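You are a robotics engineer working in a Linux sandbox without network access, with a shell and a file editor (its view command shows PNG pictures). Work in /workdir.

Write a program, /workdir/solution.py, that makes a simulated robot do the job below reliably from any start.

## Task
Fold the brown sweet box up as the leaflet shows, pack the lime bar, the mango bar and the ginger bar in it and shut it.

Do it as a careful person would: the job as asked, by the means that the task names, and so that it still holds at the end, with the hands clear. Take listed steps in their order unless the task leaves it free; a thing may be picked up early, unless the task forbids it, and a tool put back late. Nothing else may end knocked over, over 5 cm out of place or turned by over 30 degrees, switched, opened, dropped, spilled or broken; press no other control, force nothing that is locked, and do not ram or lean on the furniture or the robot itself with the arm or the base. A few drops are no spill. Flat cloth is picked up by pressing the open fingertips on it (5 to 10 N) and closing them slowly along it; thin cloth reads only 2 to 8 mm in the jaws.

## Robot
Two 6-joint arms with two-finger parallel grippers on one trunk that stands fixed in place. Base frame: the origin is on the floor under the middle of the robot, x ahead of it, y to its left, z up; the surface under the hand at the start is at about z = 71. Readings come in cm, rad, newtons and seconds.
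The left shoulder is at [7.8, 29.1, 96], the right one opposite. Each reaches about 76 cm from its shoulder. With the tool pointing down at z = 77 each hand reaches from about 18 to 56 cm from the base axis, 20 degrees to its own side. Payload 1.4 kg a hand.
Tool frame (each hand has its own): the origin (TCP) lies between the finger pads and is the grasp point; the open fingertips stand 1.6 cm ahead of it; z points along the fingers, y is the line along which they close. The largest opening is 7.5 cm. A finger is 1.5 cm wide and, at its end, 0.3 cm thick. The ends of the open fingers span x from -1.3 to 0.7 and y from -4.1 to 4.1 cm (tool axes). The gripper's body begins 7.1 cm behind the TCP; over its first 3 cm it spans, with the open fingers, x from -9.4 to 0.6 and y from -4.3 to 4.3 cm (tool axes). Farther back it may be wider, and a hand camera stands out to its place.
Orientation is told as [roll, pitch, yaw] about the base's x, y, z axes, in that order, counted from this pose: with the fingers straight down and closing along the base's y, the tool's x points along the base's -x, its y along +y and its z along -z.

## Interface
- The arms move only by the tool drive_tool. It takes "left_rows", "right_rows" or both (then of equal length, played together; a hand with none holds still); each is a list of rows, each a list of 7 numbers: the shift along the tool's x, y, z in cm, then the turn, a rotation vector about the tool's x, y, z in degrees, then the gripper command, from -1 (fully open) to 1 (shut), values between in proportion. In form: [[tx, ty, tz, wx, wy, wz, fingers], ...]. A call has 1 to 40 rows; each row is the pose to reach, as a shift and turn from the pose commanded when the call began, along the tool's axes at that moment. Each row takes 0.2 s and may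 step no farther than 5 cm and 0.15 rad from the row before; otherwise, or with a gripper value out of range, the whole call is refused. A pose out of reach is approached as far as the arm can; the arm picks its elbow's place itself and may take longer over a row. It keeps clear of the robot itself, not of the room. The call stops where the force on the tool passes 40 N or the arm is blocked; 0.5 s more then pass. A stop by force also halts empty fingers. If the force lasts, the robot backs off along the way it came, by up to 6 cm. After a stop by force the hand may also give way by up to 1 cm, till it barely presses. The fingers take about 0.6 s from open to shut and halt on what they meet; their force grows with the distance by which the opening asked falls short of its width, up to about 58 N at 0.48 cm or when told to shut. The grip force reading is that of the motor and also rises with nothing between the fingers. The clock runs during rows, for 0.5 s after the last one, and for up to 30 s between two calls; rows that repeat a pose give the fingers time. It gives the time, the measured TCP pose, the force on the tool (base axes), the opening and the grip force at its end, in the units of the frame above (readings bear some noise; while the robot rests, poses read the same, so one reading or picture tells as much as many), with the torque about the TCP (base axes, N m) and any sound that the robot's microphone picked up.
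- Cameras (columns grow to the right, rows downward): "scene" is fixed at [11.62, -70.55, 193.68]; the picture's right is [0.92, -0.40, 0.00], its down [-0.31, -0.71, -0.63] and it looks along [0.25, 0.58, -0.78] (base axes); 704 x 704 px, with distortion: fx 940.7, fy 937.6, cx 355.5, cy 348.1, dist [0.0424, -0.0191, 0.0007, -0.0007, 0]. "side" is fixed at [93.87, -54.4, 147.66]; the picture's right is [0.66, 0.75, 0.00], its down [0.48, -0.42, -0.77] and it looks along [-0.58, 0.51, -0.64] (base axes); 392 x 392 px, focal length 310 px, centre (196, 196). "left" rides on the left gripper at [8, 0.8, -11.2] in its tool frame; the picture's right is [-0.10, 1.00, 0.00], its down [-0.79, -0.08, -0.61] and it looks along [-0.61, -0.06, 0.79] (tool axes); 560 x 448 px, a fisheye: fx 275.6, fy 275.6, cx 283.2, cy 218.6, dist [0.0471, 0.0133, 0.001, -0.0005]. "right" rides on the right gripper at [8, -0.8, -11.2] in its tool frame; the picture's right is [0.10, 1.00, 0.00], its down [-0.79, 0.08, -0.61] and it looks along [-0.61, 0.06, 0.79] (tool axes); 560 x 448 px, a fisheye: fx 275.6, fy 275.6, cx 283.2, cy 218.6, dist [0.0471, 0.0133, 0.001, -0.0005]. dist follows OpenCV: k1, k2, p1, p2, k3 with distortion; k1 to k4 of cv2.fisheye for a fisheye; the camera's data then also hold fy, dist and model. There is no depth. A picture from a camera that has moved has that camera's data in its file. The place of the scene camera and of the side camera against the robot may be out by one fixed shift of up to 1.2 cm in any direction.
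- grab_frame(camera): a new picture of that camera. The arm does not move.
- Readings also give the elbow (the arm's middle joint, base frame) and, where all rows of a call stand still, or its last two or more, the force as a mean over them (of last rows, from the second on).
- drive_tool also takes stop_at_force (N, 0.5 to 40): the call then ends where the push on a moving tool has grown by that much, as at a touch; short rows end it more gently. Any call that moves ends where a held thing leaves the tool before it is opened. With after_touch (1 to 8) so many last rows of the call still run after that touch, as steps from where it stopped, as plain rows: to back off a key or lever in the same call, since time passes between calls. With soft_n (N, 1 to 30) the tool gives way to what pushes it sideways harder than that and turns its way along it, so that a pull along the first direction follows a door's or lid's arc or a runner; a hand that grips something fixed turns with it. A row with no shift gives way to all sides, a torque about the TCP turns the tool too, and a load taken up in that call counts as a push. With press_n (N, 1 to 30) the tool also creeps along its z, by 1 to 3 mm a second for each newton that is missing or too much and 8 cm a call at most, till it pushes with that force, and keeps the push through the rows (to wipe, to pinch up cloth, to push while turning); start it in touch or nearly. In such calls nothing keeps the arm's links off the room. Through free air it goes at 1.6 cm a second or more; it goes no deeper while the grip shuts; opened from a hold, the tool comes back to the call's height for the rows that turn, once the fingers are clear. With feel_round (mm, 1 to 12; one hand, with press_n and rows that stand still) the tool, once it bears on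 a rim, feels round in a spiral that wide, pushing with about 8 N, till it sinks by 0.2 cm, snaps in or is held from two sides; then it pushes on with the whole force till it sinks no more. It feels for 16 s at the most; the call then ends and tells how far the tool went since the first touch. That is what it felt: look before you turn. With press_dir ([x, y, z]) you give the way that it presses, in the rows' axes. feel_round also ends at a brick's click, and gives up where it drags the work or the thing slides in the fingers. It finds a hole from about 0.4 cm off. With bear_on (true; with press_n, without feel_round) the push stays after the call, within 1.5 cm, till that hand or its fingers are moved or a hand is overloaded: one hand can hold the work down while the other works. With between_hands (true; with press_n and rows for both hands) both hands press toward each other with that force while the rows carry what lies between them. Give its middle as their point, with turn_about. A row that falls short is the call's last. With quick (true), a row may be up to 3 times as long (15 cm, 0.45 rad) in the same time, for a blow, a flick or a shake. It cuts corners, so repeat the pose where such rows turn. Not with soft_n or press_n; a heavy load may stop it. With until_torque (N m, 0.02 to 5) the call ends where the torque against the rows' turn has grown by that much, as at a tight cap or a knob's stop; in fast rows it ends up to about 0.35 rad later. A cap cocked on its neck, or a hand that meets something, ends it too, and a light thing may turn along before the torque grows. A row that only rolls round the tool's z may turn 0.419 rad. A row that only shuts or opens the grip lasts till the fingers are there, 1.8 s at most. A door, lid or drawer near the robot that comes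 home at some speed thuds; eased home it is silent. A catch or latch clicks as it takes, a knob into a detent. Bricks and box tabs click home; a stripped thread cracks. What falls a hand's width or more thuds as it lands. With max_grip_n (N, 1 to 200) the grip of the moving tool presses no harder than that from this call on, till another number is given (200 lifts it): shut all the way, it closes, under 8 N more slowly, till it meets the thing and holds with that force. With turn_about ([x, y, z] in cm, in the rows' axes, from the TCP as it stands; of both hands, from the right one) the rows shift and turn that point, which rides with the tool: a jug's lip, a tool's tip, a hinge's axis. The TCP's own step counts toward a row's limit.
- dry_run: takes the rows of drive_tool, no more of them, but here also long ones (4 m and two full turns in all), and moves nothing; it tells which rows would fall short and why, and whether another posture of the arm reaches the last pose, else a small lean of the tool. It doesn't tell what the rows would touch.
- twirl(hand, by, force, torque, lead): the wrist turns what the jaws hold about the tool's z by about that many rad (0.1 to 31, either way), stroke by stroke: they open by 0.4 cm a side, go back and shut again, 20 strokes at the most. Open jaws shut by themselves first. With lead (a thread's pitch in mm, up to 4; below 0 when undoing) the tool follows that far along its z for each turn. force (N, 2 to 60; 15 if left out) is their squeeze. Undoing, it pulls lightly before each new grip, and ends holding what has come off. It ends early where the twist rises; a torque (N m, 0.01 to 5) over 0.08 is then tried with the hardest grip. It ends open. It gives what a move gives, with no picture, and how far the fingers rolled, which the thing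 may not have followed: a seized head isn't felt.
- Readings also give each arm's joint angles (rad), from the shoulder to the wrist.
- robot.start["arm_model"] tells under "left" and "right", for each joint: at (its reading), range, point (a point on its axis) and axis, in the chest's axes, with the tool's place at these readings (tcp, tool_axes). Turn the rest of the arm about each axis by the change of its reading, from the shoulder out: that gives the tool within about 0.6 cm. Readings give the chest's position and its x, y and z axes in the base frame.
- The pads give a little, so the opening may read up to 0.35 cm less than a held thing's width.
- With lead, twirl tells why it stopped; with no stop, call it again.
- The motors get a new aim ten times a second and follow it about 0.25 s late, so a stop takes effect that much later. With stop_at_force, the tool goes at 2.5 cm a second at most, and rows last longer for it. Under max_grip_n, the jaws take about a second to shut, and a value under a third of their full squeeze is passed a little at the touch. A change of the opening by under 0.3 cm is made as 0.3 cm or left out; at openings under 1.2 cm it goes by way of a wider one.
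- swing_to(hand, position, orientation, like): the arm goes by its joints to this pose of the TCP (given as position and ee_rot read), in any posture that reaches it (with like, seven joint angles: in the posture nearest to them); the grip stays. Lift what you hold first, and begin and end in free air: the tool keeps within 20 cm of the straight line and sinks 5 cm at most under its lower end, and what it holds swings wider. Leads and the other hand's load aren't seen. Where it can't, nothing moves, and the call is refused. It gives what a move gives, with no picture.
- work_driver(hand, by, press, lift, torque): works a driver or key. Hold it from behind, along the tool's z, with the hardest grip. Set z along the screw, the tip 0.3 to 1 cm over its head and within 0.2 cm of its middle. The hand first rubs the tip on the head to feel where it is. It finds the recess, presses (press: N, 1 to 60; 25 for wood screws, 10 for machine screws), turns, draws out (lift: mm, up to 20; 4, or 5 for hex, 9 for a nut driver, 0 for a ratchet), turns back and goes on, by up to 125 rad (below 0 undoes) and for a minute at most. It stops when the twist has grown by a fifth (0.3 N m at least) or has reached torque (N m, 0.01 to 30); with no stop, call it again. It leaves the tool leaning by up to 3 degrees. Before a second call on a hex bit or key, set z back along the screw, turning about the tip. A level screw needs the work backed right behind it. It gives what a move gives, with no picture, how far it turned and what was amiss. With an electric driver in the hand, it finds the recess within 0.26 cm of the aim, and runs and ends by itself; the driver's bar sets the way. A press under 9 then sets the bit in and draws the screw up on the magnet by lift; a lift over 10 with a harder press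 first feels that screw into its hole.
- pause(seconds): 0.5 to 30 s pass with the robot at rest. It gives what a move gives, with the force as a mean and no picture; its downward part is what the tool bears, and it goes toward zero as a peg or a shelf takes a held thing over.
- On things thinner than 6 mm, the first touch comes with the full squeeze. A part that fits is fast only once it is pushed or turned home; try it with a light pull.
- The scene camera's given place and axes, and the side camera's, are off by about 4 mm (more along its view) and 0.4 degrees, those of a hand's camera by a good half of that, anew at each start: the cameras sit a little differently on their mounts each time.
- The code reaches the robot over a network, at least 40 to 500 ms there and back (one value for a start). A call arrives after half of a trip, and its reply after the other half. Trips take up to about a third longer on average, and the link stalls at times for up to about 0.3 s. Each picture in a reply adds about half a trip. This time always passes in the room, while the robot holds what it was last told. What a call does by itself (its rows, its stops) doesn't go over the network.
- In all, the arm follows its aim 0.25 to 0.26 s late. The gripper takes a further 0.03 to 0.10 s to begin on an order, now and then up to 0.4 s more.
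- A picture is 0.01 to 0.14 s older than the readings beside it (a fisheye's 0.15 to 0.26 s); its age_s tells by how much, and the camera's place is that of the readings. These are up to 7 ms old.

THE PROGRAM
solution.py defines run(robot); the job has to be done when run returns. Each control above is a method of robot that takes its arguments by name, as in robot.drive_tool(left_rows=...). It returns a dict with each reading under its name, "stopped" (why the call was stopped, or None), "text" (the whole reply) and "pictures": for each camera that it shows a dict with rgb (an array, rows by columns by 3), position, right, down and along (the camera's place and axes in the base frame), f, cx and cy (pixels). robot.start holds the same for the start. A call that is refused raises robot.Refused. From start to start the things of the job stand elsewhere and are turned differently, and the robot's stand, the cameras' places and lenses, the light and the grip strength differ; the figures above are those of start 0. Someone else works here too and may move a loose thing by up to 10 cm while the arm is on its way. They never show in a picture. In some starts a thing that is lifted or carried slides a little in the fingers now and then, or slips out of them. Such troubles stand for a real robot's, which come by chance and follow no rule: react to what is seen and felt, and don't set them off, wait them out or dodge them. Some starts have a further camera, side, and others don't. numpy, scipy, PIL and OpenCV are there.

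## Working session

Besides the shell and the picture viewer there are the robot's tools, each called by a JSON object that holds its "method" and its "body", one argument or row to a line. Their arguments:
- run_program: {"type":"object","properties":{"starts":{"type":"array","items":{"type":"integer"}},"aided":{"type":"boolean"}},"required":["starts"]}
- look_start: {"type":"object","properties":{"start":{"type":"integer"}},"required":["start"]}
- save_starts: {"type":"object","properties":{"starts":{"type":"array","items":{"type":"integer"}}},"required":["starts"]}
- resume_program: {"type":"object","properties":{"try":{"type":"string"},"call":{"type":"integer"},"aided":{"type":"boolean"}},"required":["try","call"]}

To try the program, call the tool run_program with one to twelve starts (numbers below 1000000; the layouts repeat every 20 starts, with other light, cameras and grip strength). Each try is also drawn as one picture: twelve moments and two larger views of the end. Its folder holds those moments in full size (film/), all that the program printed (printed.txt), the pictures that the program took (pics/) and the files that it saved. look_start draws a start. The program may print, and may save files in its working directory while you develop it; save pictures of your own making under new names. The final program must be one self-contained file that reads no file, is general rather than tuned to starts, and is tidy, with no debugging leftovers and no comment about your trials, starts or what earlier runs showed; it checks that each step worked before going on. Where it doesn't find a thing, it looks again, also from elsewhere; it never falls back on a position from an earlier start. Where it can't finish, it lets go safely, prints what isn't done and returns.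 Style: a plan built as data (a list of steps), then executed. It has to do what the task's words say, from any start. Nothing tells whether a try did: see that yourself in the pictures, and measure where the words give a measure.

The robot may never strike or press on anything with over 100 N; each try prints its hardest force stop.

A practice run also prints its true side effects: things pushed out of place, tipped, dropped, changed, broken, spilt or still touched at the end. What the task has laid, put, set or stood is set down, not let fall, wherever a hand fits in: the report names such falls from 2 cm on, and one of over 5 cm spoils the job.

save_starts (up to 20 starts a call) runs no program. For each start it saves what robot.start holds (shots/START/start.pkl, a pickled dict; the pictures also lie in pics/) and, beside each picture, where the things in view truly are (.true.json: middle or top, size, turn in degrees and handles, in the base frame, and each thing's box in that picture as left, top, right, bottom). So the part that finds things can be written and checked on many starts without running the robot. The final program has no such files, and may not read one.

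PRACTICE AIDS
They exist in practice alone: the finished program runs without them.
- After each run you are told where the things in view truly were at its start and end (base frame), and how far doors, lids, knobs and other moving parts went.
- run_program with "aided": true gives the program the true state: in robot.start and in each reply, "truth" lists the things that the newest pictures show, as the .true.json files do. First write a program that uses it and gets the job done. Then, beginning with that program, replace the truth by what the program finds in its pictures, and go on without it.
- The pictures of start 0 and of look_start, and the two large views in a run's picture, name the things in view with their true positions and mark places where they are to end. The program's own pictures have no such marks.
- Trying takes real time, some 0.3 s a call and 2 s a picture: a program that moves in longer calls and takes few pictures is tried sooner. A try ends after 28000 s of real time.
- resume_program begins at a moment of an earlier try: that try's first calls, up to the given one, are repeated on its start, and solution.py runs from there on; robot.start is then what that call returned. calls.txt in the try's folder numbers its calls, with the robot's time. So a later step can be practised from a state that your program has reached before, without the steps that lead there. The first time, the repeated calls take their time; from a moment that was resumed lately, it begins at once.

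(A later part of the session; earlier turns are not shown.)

```bash
cd /workdir && cat src/a_geo.py src/b_arm.py src/c_box.py
```

```text
"""Folds a mailer box from its flat blank, packs three bars and shuts it.

Lengths are in cm, forces in N, and angles in degrees unless they are joint angles.
"""
import cv2
import numpy as np
from scipy.spatial.transform import Rotation

HANDS = ('left', 'right')
OTHER = {'left': 'right', 'right': 'left'}
EX, EY, EZ = np.eye(3)
DOWN = np.diag([-1.0, 1.0, -1.0])


class Failed(Exception):
    """A step cannot be finished."""


# ---------------------------------------------------------------- geometry

def unit(v):
    v = np.asarray(v, float)
    return v / (np.linalg.norm(v, axis=-1, keepdims=True) + 1e-12)


def cross(a, b):
    a, b = np.asarray(a, float), np.asarray(b, float)
    return a[..., [1, 2, 0]] * b[..., [2, 0, 1]] - a[..., [2, 0, 1]] * b[..., [1, 2, 0]]


def exp_rot(v):
    angle = np.sqrt(v[0] ** 2 + v[1] ** 2 + v[2] ** 2) + 1e-12
    x, y, z = v[0] / angle, v[1] / angle, v[2] / angle
    k = np.array([[0, -z, y], [z, 0, -x], [-y, x, 0]])
    return np.eye(3) + np.sin(angle) * k + (1 - np.cos(angle)) * k @ k


def log_rot(R):
    return Rotation.from_matrix(R).as_rotvec()


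def turn(axis, degrees):
    return exp_rot(np.asarray(axis, float) * np.radians(degrees))


def sin(degrees):
    return np.sin(np.radians(degrees))


def cos(degrees):
    return np.cos(np.radians(degrees))


def heading(v):
    return np.degrees(np.arctan2(v[1], v[0]))


def wrap(degrees):
    return (degrees + 180) % 360 - 180


def frame(z, y):
    """Tool axes with the fingers along z, closing along y."""
    z = unit(z)
    y = unit(np.asarray(y, float) - z * (np.asarray(y, float) @ z))
    return np.column_stack([cross(y, z), y, z])


def leaning(azimuth, tilt, roll):
    """Tool axes with the fingers tilted from straight down toward an azimuth, then rolled."""
    return turn(EZ, azimuth) @ turn(EY, -tilt) @ DOWN @ turn(EZ, roll)


# ---------------------------------------------------------------- the arms

TIP = 1.6
OPEN = 7.5
JOINTS = [0, 1, 3, 4, 5, 6]
WRIST_STOP = 1.44
MOST_BEND = 9.8, 0.31
STIFFNESS = np.array([80, 80, 80, 10, 10, 10.0])
FRICTION = np.radians([0.08, 0.42, 0.3, 0.2, 0.11, 0.11])
SAG = np.radians([0, 0, 0.2, -0.05, 0, 0])
HAND_POINTS = np.array([(x, y, z) for x, z in ((0, 0), (-9.4, -8.7), (1, -8.7)) for y in (-4.3, 4.3)] + [(9.5, 0, -12.5)])
HAND_BALLS = np.array([(-0.5, 0, -1.5, 1.5), (-2.5, 0, -5.5, 3.2), (-1.5, 0, -10.5, 4.5), (-7, 0, -10.5, 4.5),
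                       (4, 0, -12.5, 2), (8, 0, -12.7, 2.2), (-4.45, 0, -14.5, 3.8), (-4.45, 0, -18.2, 3.8)])
LINK_MASSES = np.array([1.47, 0.98, 0.47, 0.4, 0.7])


class Way:
    """A pose of the fingertips, with the opening and the force that they shall exert at a point."""

    def __init__(self, tip, R, gap, force=(0, 0, 0), at=None, straight=True):
        self.tip, self.R, self.gap = np.asarray(tip, float), R, gap
        self.force, self.straight = np.asarray(force, float), straight
        self.at = self.tip if at is None else np.asarray(at, float)

    def moved(self, shift=(0, 0, 0), gap=None, force=None):
        return Way(self.tip + shift, self.R, self.gap if gap is None else gap,
                   self.force if force is None else force, self.at + shift)

    def clearance(self, points):
        """How far points stay from the fingers and the gripper's body."""
        x, y, z = ((points - self.tip) @ self.R).T
        finger = np.max([z, x - 0.6, 0.7 * (z - x - 0.8), np.abs(y) - self.gap / 2 - 0.3 + 0.23 * z,
                         self.gap / 2 - np.abs(y)], 0)
        body = np.max([z + 8.7, x - 1, -x - 9.4, np.abs(y) - 5], 0)
        return np.minimum(finger, body).min(initial=10)

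    def wrench(self):
        return np.r_[self.force, cross(self.at - self.tip, self.force)]


class Arm:
    """Kinematics of one arm. Its errors: 6 joint offsets, 6 of the camera's mount, 4 joints' flex, 3 of its foot."""

    SPREAD = np.r_[0.015, 0.02, 0.02, 0.04, 0.04, 0.04, [0.2] * 3, [0.003] * 3, 0.0007, 0.0007, 0.003, 0.003, 1, 1, 0.5]

    def __init__(self, start, name):
        model, chest = start['arm_model'][name], np.array(start['chest axes']).T
        self.name = name
        self.zero, self.range = np.array(model['at'])[JOINTS], np.array(model['range'])[JOINTS]
        self.points = np.array(model['point'])[JOINTS] @ chest.T + start['chest position']
        self.axes = unit(np.array(model['axis'])[JOINTS] @ chest.T)
        tcp, self.R0 = self.pose_in(start)
        self.tip0 = tcp + TIP * self.R0[:, 2]
        camera = start['pictures'][name]
        u, _, v = np.linalg.svd(np.column_stack([camera['right'], camera['down'], camera['along']]))
        self.mount = self.R0.T @ u @ v, self.R0.T @ (camera['position'] - self.tip0)
        self.errors = np.r_[np.zeros(12), 0.001, 0.001, 0.008, 0.008, np.zeros(3)]
        self.load = np.zeros(6)
        self.read(start)
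        self.command, self.aim, self.gap = self.q.copy(), self.q.copy(), OPEN
        self.drag, self.adrift = np.zeros(6), False

    def pose_in(self, reply):
        R = Rotation.from_euler('xyz', reply[self.name + '_ee_rot']).as_matrix() @ DOWN
        return np.array(reply[self.name + '_position'], float), R

    def read(self, reply):
        if self.name + '_position' in reply:
            tcp, R = self.pose_in(reply)
            self.q = self.solve(tcp + TIP * R[:, 2], R, np.array(reply[self.name + '_joint angles'])[JOINTS], 1)[0]
            self.opening, self.grip = reply[self.name + '_finger_gap'], reply[self.name + '_gripper_force']

    def chain(self, q):
        """The fingertips' place, the tool's axes, and a point and the axis of each joint."""
        R, t, points, axes = np.eye(3), np.zeros(3), [], []
        for point, axis, angle in zip(self.points, self.axes, q - self.zero):
            points.append(R @ point + t)
            axes.append(R @ axis)
            Q = exp_rot(axis * angle)
            R, t = R @ Q, t + R @ (point - Q @ point)
        return R @ self.tip0 + t, R @ self.R0, np.array(points), np.array(axes)

    def jacobian(self, q):
        tip, _, points, axes = self.chain(q)
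        return np.vstack([cross(axes, tip - points).T, axes.T])

    def solve(self, tip, R, q, slack=0.0):
        """Joint angles for a pose, near the given ones, and by how much they miss it."""
        for _ in range(40):
            here, axes_here, points, axes = self.chain(q)
            miss = np.r_[tip - here, 20 * log_rot(R @ axes_here.T)]
            if np.abs(miss).max() < 0.003:
                break
            J = np.vstack([cross(axes, here - points).T, 20 * axes.T])
            step = np.linalg.solve(J.T @ J + 0.3 * np.eye(6), J.T @ miss)
            step *= min(1, 0.4 / (np.abs(step).max() + 1e-9))
            q = np.clip(q + step, self.range[:, 0] - slack, self.range[:, 1] + slack)
        return q, np.linalg.norm(miss)

    def weight(self, q):
        """The torques of the links' weight."""
        tip, R, points, axes = self.chain(q)
        middles = np.vstack([(points[1:5] + points[2:]) / 2, points[5] + 0.27 * (tip - points[5]) - 1.5 * R[:, 0]])
        moments = cross(middles[None] - points[:, None], -0.0981 * EZ) * LINK_MASSES[:, None]
        carried = np.arange(1, 6)[None] >= np.arange(6)[:, None]
        return ((moments * carried[..., None]).sum(1) * axes).sum(1)

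    def offset(self, q, load, errors=None):
        """What the joints truly stand beyond their readings."""
        errors = self.errors if errors is None else errors
        return errors[:6] + np.r_[0, errors[12:16], 0] * (self.weight(q) - load)

    def pose(self, errors=None):
        """Where the fingertips truly are, and the tool's true axes."""
        errors = self.errors if errors is None else errors
        tip, R = self.chain(self.q + self.offset(self.q, self.load, errors))[:2]
        return tip + errors[16:], R

    def aimed(self):
        """The true joint angles that the arm was last sent to, and their pose."""
        true = self.aim + self.offset(self.aim, self.load)
        tip, R = self.chain(true)[:2]
        return true, tip + self.errors[16:], R

    def camera(self, errors):
        tip, R = self.pose(errors)
        return R @ exp_rot(errors[9:12]) @ self.mount[0], tip + R @ (self.mount[1] + errors[6:9])

    def parts(self):
        """Points round each finger, the gripper's body, the wrist and the forearm, as they truly stand."""
        tip, R = self.pose()
        half = self.opening / 2
        parts = [[(x, sign * y, -h) for h in np.linspace(0, 8.7, 4) for x in (0.6, -0.8 - h) for y in (half, half + 0.3 + 0.23 * h)]
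                 for sign in (-1, 1)]
        parts.append([(x, y, z) for x in (-9.4, -4, 0.8) for y in np.linspace(-5, 5, 5) for z in (-8.7, -12, -15, -19)])
        corners = unit([(x, y, z) for x in (-1, 0, 1) for y in (-1, 0, 1) for z in (-1, 0, 1)])
        wrist = [ball[:3] + ball[3] * corners for ball in self.balls(self.q + self.offset(self.q, self.load))[7:]]
        return [np.array(part) @ R.T + tip for part in parts] + wrist

    def plan(self, way, seed):
        """For a way: the true joint angles, the readings to expect, the torques to exert, and the miss."""
        true, miss = self.solve(way.tip - self.errors[16:], way.R, seed, 0.15)
        J = self.jacobian(true)
        load = 0.01 * J.T @ way.wrench()
        bent = J @ (load / STIFFNESS)
        load /= max(1, np.linalg.norm(bent[:3]) / MOST_BEND[0], np.linalg.norm(bent[3:]) / MOST_BEND[1])
        return true, true - self.offset(true, load), load, miss

    def balls(self, *postures):
        """The middles and radii of balls that fill the hand, the wrist and the forearm."""
        rows = []
        for q in postures:
            tip, R, points, _ = self.chain(q)
            hand = HAND_BALLS[:, :3] @ R.T + tip
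            forearm = points[3] + np.linspace(0, 1, 6)[:, None] * (points[2] - points[3])
            middles = np.vstack([hand, points[4] + 0.5 * (points[4] - hand[-1]), forearm])
            rows.append(np.column_stack([middles + self.errors[16:], np.r_[HAND_BALLS[:, 3], [4] * 7]]))
        return np.vstack(rows)

    def room(self, ways=None):
        """The balls that the arm and its command take up, now or along some ways."""
        if ways is None:
            return self.balls(self.aimed()[0], self.command)
        plans = [self.plan(way, self.seed(way.tip)) for way in ways]
        return self.balls(*(q for true, aim, load, _ in plans for q in (true, aim + load / STIFFNESS)))

    def margin(self, ways, other):
        """How far the joints stay from their stops, and the arm from the other's balls; below 0 where they do not."""
        least = np.inf
        q = self.seed(ways[0].tip)
        for way in ways:
            q, aim, load, miss = self.plan(way, q)
            command = aim + load / STIFFNESS
            room = np.minimum(np.minimum(aim, command) - self.range[:, 0], self.range[:, 1] - np.maximum(aim, command))
            balls = self.balls(q, command)
            apart = np.linalg.norm(balls[:, None, :3] - other[:, :3], axis=2) - balls[:, None, 3] - other[:, 3]
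            least = min(least, room.min() - miss, WRIST_STOP - q[3], (min(aim[2], command[2]) - 0.35) / 2,
                        (balls[:10, 0] - balls[:10, 3]).min() / 40 - 0.35, (apart.min() - 1.0) / 25)
            if least < -0.1:
                break
        return least

    def seed(self, tip):
        """Joint angles with the tool straight down and the arm heading for a point."""
        swing = np.radians(heading(tip - self.points[0])) * self.axes[0, 2]
        return np.array([swing, 0.5, 1.45, 1.2, np.pi / 2, 0])


# ---------------------------------------------------------------- the blank
# Box frame: the origin is the middle of the base, in the middle of the card; y runs toward the lid.

HALF_CARD = 0.15


def mirrored(points):
    return [(-x, y) for x, y in points[::-1]]


def symmetric(half):
    return half + mirrored(half)


def make_panels():
    """Name: (parent, point on the crease, way out from the crease, outline), all as they lie flat."""
    panels = {'base': (None, (0, 0), (1, 0), symmetric([(8.15, -7.15), (8.15, 7.15)]))}
    for side, sign in (('left', -1), ('right', 1)):
        def outline(points):
            return points if sign > 0 else mirrored(points)
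        panels[side + ' side'] = ('base', (sign * 8.15, 0), (sign, 0),
                                  outline([(8.15, -6.85), (12.88, -6.85), (12.88, 6.85), (8.15, 6.85)]))
        panels[side + ' front ear'] = (side + ' side', (sign * 10.55, -6.85), (0, -1), outline(
            [(8.42, -6.85), (8.42, -13.0), (11.8, -13.0), (12.7, -11.0), (12.7, -6.85)]))
        panels[side + ' back ear'] = (side + ' side', (sign * 10.55, 6.85), (0, 1), outline(
            [(12.7, 6.85), (12.7, 10.3), (11.8, 12.2), (8.42, 12.2), (8.42, 6.85)]))
    panels['front wall'] = ('base', (0, -7.15), (0, -1), symmetric([(8.25, -11.85), (8.25, -7.15)]))
    panels['wall top'] = ('front wall', (0, -11.85), (0, -1), symmetric([(7.9, -12.55), (7.9, -11.85)]))
    panels['inner wall'] = ('wall top', (0, -12.55), (0, -1), symmetric(
        [(2.7, -17.2), (2.9, -17.55), (6.0, -17.55), (6.2, -17.2), (7.6, -17.2), (7.87, -12.55)]))
    panels['back wall'] = ('base', (0, 7.15), (0, 1), symmetric([(8.15, 7.15), (8.15, 11.85)]))
    panels['lid'] = ('back wall', (0, 11.85), (0, 1), symmetric([(7.72, 11.85), (7.72, 25.17)]))
    panels['lid flap'] = ('lid', (0, 25.17), (0, 1), symmetric([(7.2, 25.17), (6.1, 29.1)]))
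    wing = [(7.7, 12.5), (8.7, 12.75), (9.7, 13.6), (10.7, 14.9), (11.65, 16.7), (11.65, 23.0), (7.7, 24.5)]
    panels['left lid wing'] = ('lid', (-7.7, 18.55), (-1, 0), mirrored(wing))
    panels['right lid wing'] = ('lid', (7.7, 18.55), (1, 0), wing)
    return panels


class Blank:
    """The panels of the box, their creases and points along their edges."""

    GRID = 0.05
    SLOTS = [[(2.55, -6.85), (2.55, -6.4), (6.3, -6.4), (6.3, -6.85)]]

    def __init__(self):
        panels = make_panels()
        self.names = list(panels)
        self.index = {name: i for i, name in enumerate(self.names)}
        self.parent = [self.index.get(p[0]) for p in panels.values()]
        self.pivot = np.array([(*p[1], 0) for p in panels.values()], float)
        self.out = np.array([(*p[2], 0) for p in panels.values()], float)
        self.axis = cross(self.out, EZ)
        self.outline = [np.array([(*v, 0) for v in p[3]], float) for p in panels.values()]
        self.below = np.eye(len(panels), dtype=bool)
        for i in range(1, len(panels)):
            self.below[:, i] |= self.below[:, self.parent[i]]
        self.map = np.full((1000, 600), -1, np.int8)
        for i, outline in enumerate(self.outline):
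            mask = np.zeros(self.map.shape, np.uint8)
            cv2.fillPoly(mask, [np.round(self.cell(outline)).astype(np.int32)], 1)
            self.map[mask > 0] = i
        self.sample_edges()

    def cell(self, flat):
        return (flat[..., :2] + (15, 19)) / self.GRID

    def panel_at(self, flat):
        c = np.clip(np.round(self.cell(flat)), 0, (599, 999)).astype(int)
        return self.map[c[..., 1], c[..., 0]]

    def sample_edges(self):
        rows = []
        loops = list(enumerate(self.outline))
        loops += [(0, np.array([(*v, 0) for v in s])) for s in self.SLOTS + [mirrored(s) for s in self.SLOTS]]
        edge = 0
        for i, loop in loops:
            for a, b in zip(loop, np.roll(loop, -1, 0)):
                length = np.linalg.norm(b - a)
                edge += 1
                if length < 0.9:
                    continue
                count = max(1, int((length - 0.4) / 0.5))
                normal = cross(unit(b - a), EZ)
                for s in 0.2 + (np.arange(count) + 0.5) / count * (length - 0.4):
                    p = a + s * (b - a) / length
                    beyond = self.panel_at(p + 0.12 * normal)
                    crease = i > 0 and beyond == self.parent[i]
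                    if crease or beyond in (-1, i) or self.parent[beyond] != i:
                        rows.append((*p, *normal, i, edge, crease))
        rows = np.array(rows, float)
        self.points, self.normals = rows[:, :3], rows[:, 3:6]
        self.owner, self.edge, self.crease = rows[:, 6].astype(int), rows[:, 7].astype(int), rows[:, 8] > 0

    def fold(self, R0, t0, angles):
        """Rotation and shift of each panel, from where it lies in the flat blank."""
        R, t = [R0], [t0]
        for i in range(1, len(self.names)):
            Q, j = turn(self.axis[i], angles[i]), self.parent[i]
            R.append(R[j] @ Q)
            t.append(t[j] + R[j] @ (self.pivot[i] - Q @ self.pivot[i]))
        return np.array(R), np.array(t)

    def depth(self, R, t, points, skip):
        """How far ahead of each point the ray from the origin to it first meets a panel."""
        eyes = -np.einsum('kji,kj->ki', R, t)[:, None]
        local = (points[None] - t[:, None]) @ R
        across = eyes[..., 2] - local[..., 2]
        s = (eyes[..., 2] / np.where(np.abs(across) < 1e-6, 1e-6, across)).clip(-1, 9)
        number = np.arange(len(R))[:, None]
        hit = (self.panel_at(eyes + s[..., None] * (local - eyes)) == number) & (s > 0) & (number != skip)
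        return np.where(hit, (1 - s) * np.linalg.norm(points, axis=1), -np.inf).max(0)


BLANK = Blank()

# The flaps that are raised from the table: length, length of the crease, and half span and middle of the edge's grip.
FLAPS = {
    'left side': (4.73, 13.7, 2.5, 0),
    'right side': (4.73, 13.7, 2.5, 0),
    'inner wall': (4.65, 15.7, 1.2, 0),
    'left lid wing': (3.95, 12, 1.6, 0.8),
    'right lid wing': (3.95, 12, 1.6, -0.8),
    'lid flap': (3.93, 14.4, 2.5, 0),
}
```

```bash
cd /workdir && cat src/d_fit.py src/e_world.py
```

```text
# ---------------------------------------------------------------- fitting the box to a picture

class View:
    """A picture of a hand camera. Points are given in the camera's axes."""

    def __init__(self, picture, covers=()):
        self.picture = picture
        self.rgb = cv2.GaussianBlur(picture['rgb'].astype(np.float32), (0, 0), 0.7)
        red, green, blue = cv2.split(cv2.GaussianBlur(self.rgb, (0, 0), 0.8) + 3)
        warm, yellow = np.log(red / green), np.log(green / blue)
        card = (warm > 0.02) & (warm < 0.42) & (yellow > 0.17) & (yellow > 0.95 * warm)
        level = np.percentile(red[card], 70) if card.sum() > 2000 else 150
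        blocked = (red < 0.42 * level) & (yellow + warm < 0.4) | (red < 0.2 * level)
        self.card = (card & (red > 0.2 * level)).astype(np.float32)
        self.free = 1 - blocked.astype(np.float32)
        for points in covers:
            ahead = points[unit(points)[:, 2] > 0.15]
            if len(ahead) > 2:
                cv2.fillConvexPoly(self.free, cv2.convexHull(self.project(ahead).astype(np.int32)), 0)
        self.tan, self.hue = ((self.rgb[..., 1] - k * self.rgb[..., 2]).clip(0) + 0.07 * level for k in (0.55, 0.88))
        self.chroma = ((green + 3) ** 2 / (red + 3) / (blue + 3)) ** 1.2

    def project(self, points):
        p, k = self.picture, self.picture['dist']
        radius = np.hypot(points[..., 0], points[..., 1]) + 1e-9
        angle = np.arctan2(radius, points[..., 2]).clip(0, 1.45)
        a2 = angle * angle
        scale = angle * (1 + a2 * (k[0] + a2 * (k[1] + a2 * (k[2] + a2 * k[3])))) / radius
        return points[..., :2] * scale[..., None] * (p['f'], p.get('fy', p['f'])) + (p['cx'], p['cy'])

    @staticmethod
    def read(image, pixels):
        flat = pixels.reshape(len(pixels), -1, 2).astype(np.float32)
        return cv2.remap(image, flat, None, cv2.INTER_LINEAR).reshape(pixels.shape[:-1])


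class Edges:
    """The edges of the box that a view should show, each as a step from card to something darker."""

    def __init__(self, view, R0, t0, angles, panels=None):
        B = BLANK
        R, t = B.fold(R0, t0, angles)
        pick = np.arange(len(B.owner)) if panels is None else np.flatnonzero(panels[B.owner])
        owner, crease = B.owner[pick], B.crease[pick]
        middle = np.einsum('nij,nj->ni', R[owner], B.points[pick]) + t[owner]
        out = np.einsum('nij,nj->ni', R[owner], B.normals[pick])
        ray = unit(middle)
        face = R[owner, :, 2] * -np.sign((R[owner, :, 2] * ray).sum(1))[:, None]
        along = cross(out, face)
        aside = unit(cross(ray, along))
        aside *= np.sign((aside * (out - 0.05 * face)).sum(1))[:, None]
        face_seen, cut_seen = (aside * out).sum(1), -(aside * face).sum(1) * ~crease
        near = middle + HALF_CARD * np.where(crease[:, None], aside, face)
        far = middle - HALF_CARD * face
        ahead = B.depth(R, t, np.vstack([near - 0.1 * aside, near + 0.4 * aside, far + 0.15 * aside]),
                        np.r_[owner, np.where(crease, -1, owner), owner]).reshape(3, -1)
        outline = np.isinf(ahead[1])
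        first = (ahead[0] < 0.3) & (face_seen > 0.08) & (outline | (cut_seen > 0.25) & (ahead[1] < 0.3))
        second = (cut_seen > 0.4) & np.isfinite(ahead[2]) & (ahead[2] < -0.3)
        keep = np.r_[np.flatnonzero(first), np.flatnonzero(second)]
        points, aside = np.vstack([near[first], far[second]]), np.vstack([aside[first], -aside[second]])
        pixels = view.project(points)
        inside = (np.abs(pixels - (280, 224)) < (274, 218)).all(1) & (unit(points)[:, 2] > 0.5)
        self.outline = np.r_[outline[first], np.zeros(second.sum(), bool)][inside]
        self.edge = np.r_[B.edge[pick][first], 200 + B.edge[pick][second]][inside]
        keep, aside = keep[inside], aside[inside]
        self.points, self.pixels, self.owner, self.aside = points[inside], pixels[inside], owner[keep], aside
        self.along = (view.project(self.points + 0.02 * along[keep]) - self.pixels) / 0.02
        self.normal = unit(self.along[:, ::-1] * (1, -1))
        scale = ((view.project(self.points + 0.02 * aside) - self.pixels) * self.normal).sum(1) / 0.02
        self.normal *= np.sign(scale)[:, None]
        self.scale = np.abs(scale)
        self.weight = np.minimum(1, np.linalg.norm(self.along, axis=1) / 8)
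        self.view, self.R, self.t = view, R, t

    def jacobian(self):
        """Pixels across each edge for a shift and a turn of the box, in its axes, and for each crease."""
        B, R, t = BLANK, self.R, self.t
        force = self.aside * self.scale[:, None]
        axes = np.einsum('kij,kj->ki', R, B.axis)[1:]
        pivots = (np.einsum('kij,kj->ki', R, B.pivot) + t)[1:]
        moment = cross(self.points, force)
        creases = (moment @ axes.T - force @ cross(axes, pivots).T) * B.below[1:, self.owner].T
        return np.hstack([force @ R[0], cross(self.points - t[0], force) @ R[0], creases])

    def search(self, image, reach, count=4):
        """The strongest steps across each edge: their offsets and strengths, and whether the edge is in sight."""
        view, offsets = self.view, np.arange(-2 * reach - 6, 2 * reach + 11) / 2
        line = self.pixels[:, None] + offsets[:, None] * self.normal[:, None]
        tan = sum(view.read(image, line + k * self.along[:, None]) for k in (-0.2, -0.1, 0, 0.1, 0.2))
        card, free = view.read(view.card, line), view.read(view.free, line)
        inner, outer = tan[:, 3:-11], tan[:, 7:-7]
        step = (inner - outer) / (inner + outer + 1e-3)
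        rise = inner - outer
        before, here, after = rise[:, :-2], rise[:, 1:-1], rise[:, 2:]
        strength = ((step[:, 1:-1] - 0.025) / 0.09).clip(0, 1.3) * (here >= before) * (here > after)
        strength *= card[:, 1:-15] * np.maximum(free[:, 15:-1], free[:, 12:-4])
        place = offsets[6:-10] + 0.25 * (before - after) / np.minimum(before - 2 * here + after, -1e-6)
        best = np.argsort(-strength * (1 - 0.3 * np.abs(offsets[6:-10]) / reach), 1)[:, :count]
        middle = 2 * reach + 6
        in_sight = free[:, middle - 5] * np.maximum(free[:, middle + 9], free[:, middle + 6]) > 0.5
        strength = np.take_along_axis(strength, best, 1)
        return np.take_along_axis(place, best, 1) * (strength > 0), strength, in_sight

    def support(self, width=1.3):
        """How well the picture bears out each edge, from 0 to 1, and whether it is in sight."""
        if len(self.pixels) == 0:
            return np.zeros(0), np.zeros(0, bool)
        support = 0
        for image in (self.view.tan, self.view.hue, self.view.chroma):
            place, strength, in_sight = self.search(image, 4, 2)
            support = np.maximum(support, (strength.clip(0, 1) * np.exp(-0.5 * (place / width) ** 2)).max(1))
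        return support, in_sight

    def score(self, width=1.3):
        support, in_sight = self.support(width)
        return float((self.weight * in_sight * (support - np.where(self.outline, 0.4, 0.25))).sum())


class Fit:
    """The box in a view. Its unknowns are a shift, a turn and the creases' angles, counted from a first guess."""

    def __init__(self, view, R0, t0, angles, spread):
        self.view, self.R0, self.t0, self.angles0 = view, R0, t0, angles
        self.spread, self.prior = spread, np.linalg.inv(spread)
        self.x = np.zeros(len(spread))
        self.information = np.zeros_like(spread)

    def state(self, x=None):
        x = self.x if x is None else x
        return self.R0 @ exp_rot(x[3:6]), self.t0 + self.R0 @ x[:3], self.angles0 + np.r_[0, np.degrees(x[6:])]

    def edges(self, x=None, panels=None):
        return Edges(self.view, *self.state(x), panels)

    def refine(self, spread, panels=None, tries=1):
        """Pulls the edges onto the steps that lie within the given spread, from several beginnings."""
        edges = self.edges(panels=panels)
        if len(edges.pixels) < 10:
            return
        J = edges.jacobian()
        wide = np.sqrt(np.einsum('ni,ij,nj->n', J, spread, J))
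        reach = int(np.clip(2.5 * np.percentile(wide, 85), 4, 40))
        by_light, by_colour = edges.search(self.view.tan, reach), edges.search(self.view.chroma, reach, 2)
        place = np.hstack([by_light[0], by_colour[0]])
        strength = np.hstack([by_light[1], 0.5 * by_colour[1] * edges.outline[:, None]])
        share = edges.weight / (1 + np.bincount(edges.edge)[edges.edge] / 5)
        noise = 0.25 + 0.015 * edges.scale
        d = np.random.default_rng(0).standard_normal((tries, len(spread))) @ np.linalg.cholesky(spread).T
        d[0] = 0
        first = np.clip(np.median(wide) / (2 if tries > 1 else 1), 1.5, 7)
        for width in np.r_[np.geomspace(first, 1.0, 7), 0.8]:
            miss = place - (d @ J.T)[..., None]
            liking = strength * np.exp(-0.5 * (miss / width) ** 2)
            miss = np.take_along_axis(miss, liking.argmax(2)[..., None], 2)[..., 0]
            liking = liking.max(2).clip(0, 1)
            w = liking * share / (noise ** 2 + (width - 0.8) ** 2)
            information = (J.T * w[:, None]) @ J
            pull = (w * miss) @ J - (self.x + d) @ self.prior
            d += np.linalg.solve(information + self.prior, pull[..., None])[..., 0]
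        cost = np.einsum('mi,ij,mj->m', self.x + d, self.prior, self.x + d)
        best = np.argmax(liking @ edges.weight - 0.5 * cost)
        self.x, self.information = self.x + d[best], information[best]

    def left_over(self):
        return np.linalg.inv(self.information + self.prior)

    def swing(self, panel):
        """Tries all likely angles of one crease."""
        k = 5 + panel
        sigma, trials = np.sqrt(self.spread[k, k]), []
        for angle in np.radians(np.arange(-15, 180, 1.5) - self.angles0[panel]):
            if abs(angle) < 4 * sigma:
                x = self.x.copy()
                x[k] = angle
                trials.append((self.edges(x, BLANK.below[panel]).score(1.8) - 0.3 * (angle / sigma) ** 2, angle))
        self.x[k] = max(trials, default=(0, 0))[1]

    def places(self):
        """The likeliest places of the box on the table, far round the first guess."""
        edges = self.edges()
        R, t, angles = self.state()
        flat_R, flat_t = BLANK.fold(np.eye(3), np.zeros(3), angles)
        pick = np.flatnonzero(~BLANK.crease | (angles[BLANK.owner] > 30))[::3]
        owner = BLANK.owner[pick]
        points = np.einsum('nij,nj->ni', flat_R[owner], BLANK.points[pick]) + flat_t[owner]
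        along = np.einsum('nij,nj->ni', flat_R[owner], cross(EZ, BLANK.normals[pick]))
        shifts = np.array([(x, y, 0) for x in np.arange(-14, 14.1) for y in np.arange(-14, 14.1)])
        tan, found = cv2.GaussianBlur(self.view.tan * (0.7 + 0.3 * self.view.card), (0, 0), 1.5), []
        for yaw in np.arange(-44, 45, 4.0):
            Q = R @ turn(EZ, yaw)
            aside = unit(cross(points @ Q.T + t, along @ Q.T))
            aside *= np.sign((aside * (np.einsum('nij,nj->ni', flat_R[owner], BLANK.normals[pick]) @ Q.T)).sum(1))[:, None]
            outline = np.isinf(BLANK.depth(Q @ flat_R, flat_t @ Q.T + t, points @ Q.T + t + 0.8 * aside, -1))
            where = (points @ Q.T)[outline] + (t + shifts @ R.T)[:, None]
            inner, outer = (self.view.project(where + k * aside[outline]) for k in (-0.8, 0.8))
            a, b = self.view.read(tan, inner), self.view.read(tan, outer)
            step = np.tanh(8 * (a - b) / (a + b + 1e-3))
            in_sight = self.view.read(self.view.free, inner) * self.view.read(self.view.free, outer)
            score = (in_sight * (np.minimum(step, self.view.read(self.view.card, inner)) - 0.3)).sum(1)
            found += [(score[i], np.r_[shifts[i], 0, 0, np.radians(yaw)]) for i in np.argsort(-score)[:3]]
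        best = []
        for _, x in sorted(found, key=lambda item: -item[0]):
            if len(best) < 4 and all(np.abs((x - y) * (1, 1, 1, 1, 1, 16)).max() > 1.5 for y in best):
                best.append(x)
        return best

    def solve(self):
        """Fits the panels that are well known first, then finds the others. Gives the share of the outline seen."""
        loose = [i for i in range(1, len(BLANK.names)) if self.spread[5 + i, 5 + i] > np.radians(4) ** 2]
        firm = ~BLANK.below[loose].any(0)
        self.refine(self.spread, firm, tries=40)
        if loose:
            self.refine(4 * self.left_over(), firm)
        for panel in loose + (loose if len(loose) > 1 else []):
            self.swing(panel)
        near = self.left_over() * 4
        near = np.linalg.inv(np.linalg.inv(near) + np.diag([0] * 6 + [np.radians(2.5) ** -2] * (len(near) - 6)))
        self.refine(near, tries=12)
        self.refine(self.left_over())
        edges = self.edges()
        support, in_sight = edges.support()
        weight = edges.weight * in_sight * edges.outline
        self.seen, self.share = weight.sum(), (weight * support).sum() / (weight.sum() + 5)
        self.merit = (weight * (support - 0.4)).sum()
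        return self


# ---------------------------------------------------------------- what is known of the box and the arms

class World:
    """A Kalman filter over the box's place (x, y, z, yaw), its creases and the errors of both arms."""

    CREASES = slice(4, 18)
    ERRORS = {'left': slice(18, 37), 'right': slice(37, 56)}

    def __init__(self, arms):
        self.arms = arms
        self.x = np.r_[46, 14, 72.5, 0, np.zeros(14), arms['left'].errors, arms['right'].errors]
        self.P = np.diag(np.r_[10, 10, 1, 0.5, [0.004] * 14, Arm.SPREAD, Arm.SPREAD] ** 2)
        self.placed = False

    @property
    def origin(self):
        return self.x[:3]

    @property
    def yaw(self):
        return np.degrees(self.x[3])

    @property
    def axes(self):
        return turn(EZ, self.yaw)

    def at(self, x, y, z):
        return self.origin + self.axes @ (x, y, z)

    def local(self, point):
        return (point - self.origin) @ self.axes

    def angle(self, panel):
        return np.degrees(self.x[3 + BLANK.index[panel]])

    def doubt(self, panel):
        k = 3 + BLANK.index[panel]
        return np.degrees(np.sqrt(self.P[k, k]))

    def beyond(self, panel, angle):
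        """Whether a crease is known to stand at an angle at least."""
        return self.angle(panel) >= angle and self.doubt(panel) < 6

    def panels(self, changed=()):
        angles = np.r_[0, np.degrees(self.x[self.CREASES])]
        for panel, angle in dict(changed).items():
            angles[BLANK.index[panel]] = angle
        return BLANK.fold(self.axes, self.origin, angles)

    def spot(self, panel, out, along=0.0, changed=()):
        """A point in a panel, counted from the middle of its crease, with the way out there and the inner normal."""
        i = BLANK.index[panel]
        R, t = (part[i] for part in self.panels(changed))
        return R @ (BLANK.pivot[i] + out * BLANK.out[i] + along * BLANK.axis[i]) + t, R @ BLANK.out[i], R[:, 2]

    def rims(self, without=()):
        """Points on the edges of the panels that stand up from the table."""
        R, t = self.panels()
        points = np.einsum('nij,nj->ni', R[BLANK.owner], BLANK.points) + t[BLANK.owner]
        return points[(points[:, 2] > self.origin[2] + 1) & ~np.isin(BLANK.owner, [BLANK.index[name] for name in without])]

    def top(self):
        """The height of the box's highest corner."""
        return max((outline @ R.T + t)[:, 2].max() for outline, R, t in zip(BLANK.outline, *self.panels()))

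    def reset(self, k, value, spread):
        self.x[k] = value
        self.P[k, :] = self.P[:, k] = 0
        self.P[k, k] = spread ** 2

    def expect(self, panel, angle, spread):
        self.reset(3 + BLANK.index[panel], np.radians(angle), np.radians(spread))

    def stir(self, shift=0.3, yaw=1.5, creases=1.5):
        """Allows for what a touch may have done to the box."""
        folded = np.abs(self.x[self.CREASES]) > 0.1
        spread = np.r_[shift, shift, 0.01, np.radians(yaw), np.radians(np.where(folded, creases, 0.1))]
        self.P[:18, :18] += np.diag(spread ** 2)

    def seen_from(self, hand, x):
        """The box's axes, origin and creases in the axes of a hand's camera."""
        R, t = self.arms[hand].camera(x[self.ERRORS[hand]])
        return R.T @ exp_rot(EZ * x[3]), R.T @ (x[:3] - t), np.r_[0, np.degrees(x[self.CREASES])]

    @staticmethod
    def between(a, b):
        return np.r_[(b[1] - a[1]) @ a[0], log_rot(a[0].T @ b[0]), np.radians(b[2] - a[2])[1:]]

    def linear(self, hand, x):
        """What a camera should see, how that depends on the state, and what no state explains."""
        seen, H = self.seen_from(hand, x), np.zeros((20, len(x)))
        H[6:, self.CREASES] = np.eye(14)
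        for k in np.r_[0:4, self.ERRORS[hand]]:
            H[:, k] = self.between(seen, self.seen_from(hand, x + 1e-5 * (np.arange(len(x)) == k))) / 1e-5
        tips = (np.array([0, 0, 14.0]) - seen[1]) @ seen[0]
        lever = np.eye(20)
        lever[:3, 3:6] = cross(tips, np.eye(3)).T
        noise = lever @ np.diag(np.r_[[0.06] * 3, [0.003] * 3, [0.008] * 14] ** 2) @ lever.T
        return seen, H, noise

    def fit(self, hand, view):
        """Finds the box in a view, near where it should be or else far round there."""
        seen, H, noise = self.linear(hand, self.x)
        best = Fit(view, *seen, H @ self.P @ H.T + 4 * noise).solve() if self.placed else None
        if best is not None and best.share > 0.72:
            return best, False
        P = self.P.copy()
        P[:4, :] = P[:, :4] = 0
        P[:4, :4] = np.diag(np.array([0.8, 0.8, 1.0 if not self.placed else 0.15, 0.05]) ** 2)
        spread = H @ P @ H.T + 9 * noise
        guess = Fit(view, *seen, spread)
        fits = [Fit(view, *guess.state(np.r_[x, np.zeros(14)]), spread).solve() for x in guess.places()]
        found = max(fits, key=lambda fit: fit.merit)
        if best is None:
            return found, True
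        apart = np.linalg.norm(self.between(best.state(), found.state())[:6] * (1, 1, 1, 10, 10, 10))
        return (found, True) if found.merit > best.merit + (4 if apart > 1 else 12) else (best, False)

    def view(self, hand, picture):
        R, t = self.arms[hand].camera(self.x[self.ERRORS[hand]])
        return View(picture, [(part - t) @ R for arm in self.arms.values() for part in arm.parts()])

    def update(self, hand, picture):
        """Learns from a picture. Tells whether the box was seen in it."""
        fit, moved = self.fit(hand, self.view(hand, picture))
        if fit.share < (0.62 if moved else 0.5) or fit.seen < (45 if moved else 25):
            return False
        if moved:
            for k, spread in ((0, 10), (1, 10), (3, 0.5)):
                self.reset(k, self.x[k], spread)
        x, prior = self.x.copy(), np.linalg.inv(self.P)
        for _ in range(4 if moved else 2):
            seen, H, noise = self.linear(hand, x)
            information = np.linalg.solve(np.eye(20) + fit.information @ noise, fit.information)
            P = np.linalg.inv(prior + H.T @ information @ H)
            x = x + P @ (H.T @ information @ self.between(seen, fit.state()) + prior @ (self.x - x))
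        self.x, self.P, self.placed = x, (P + P.T) / 2, True
        for name, arm in self.arms.items():
            arm.errors = x[self.ERRORS[name]].copy()
        return True
```

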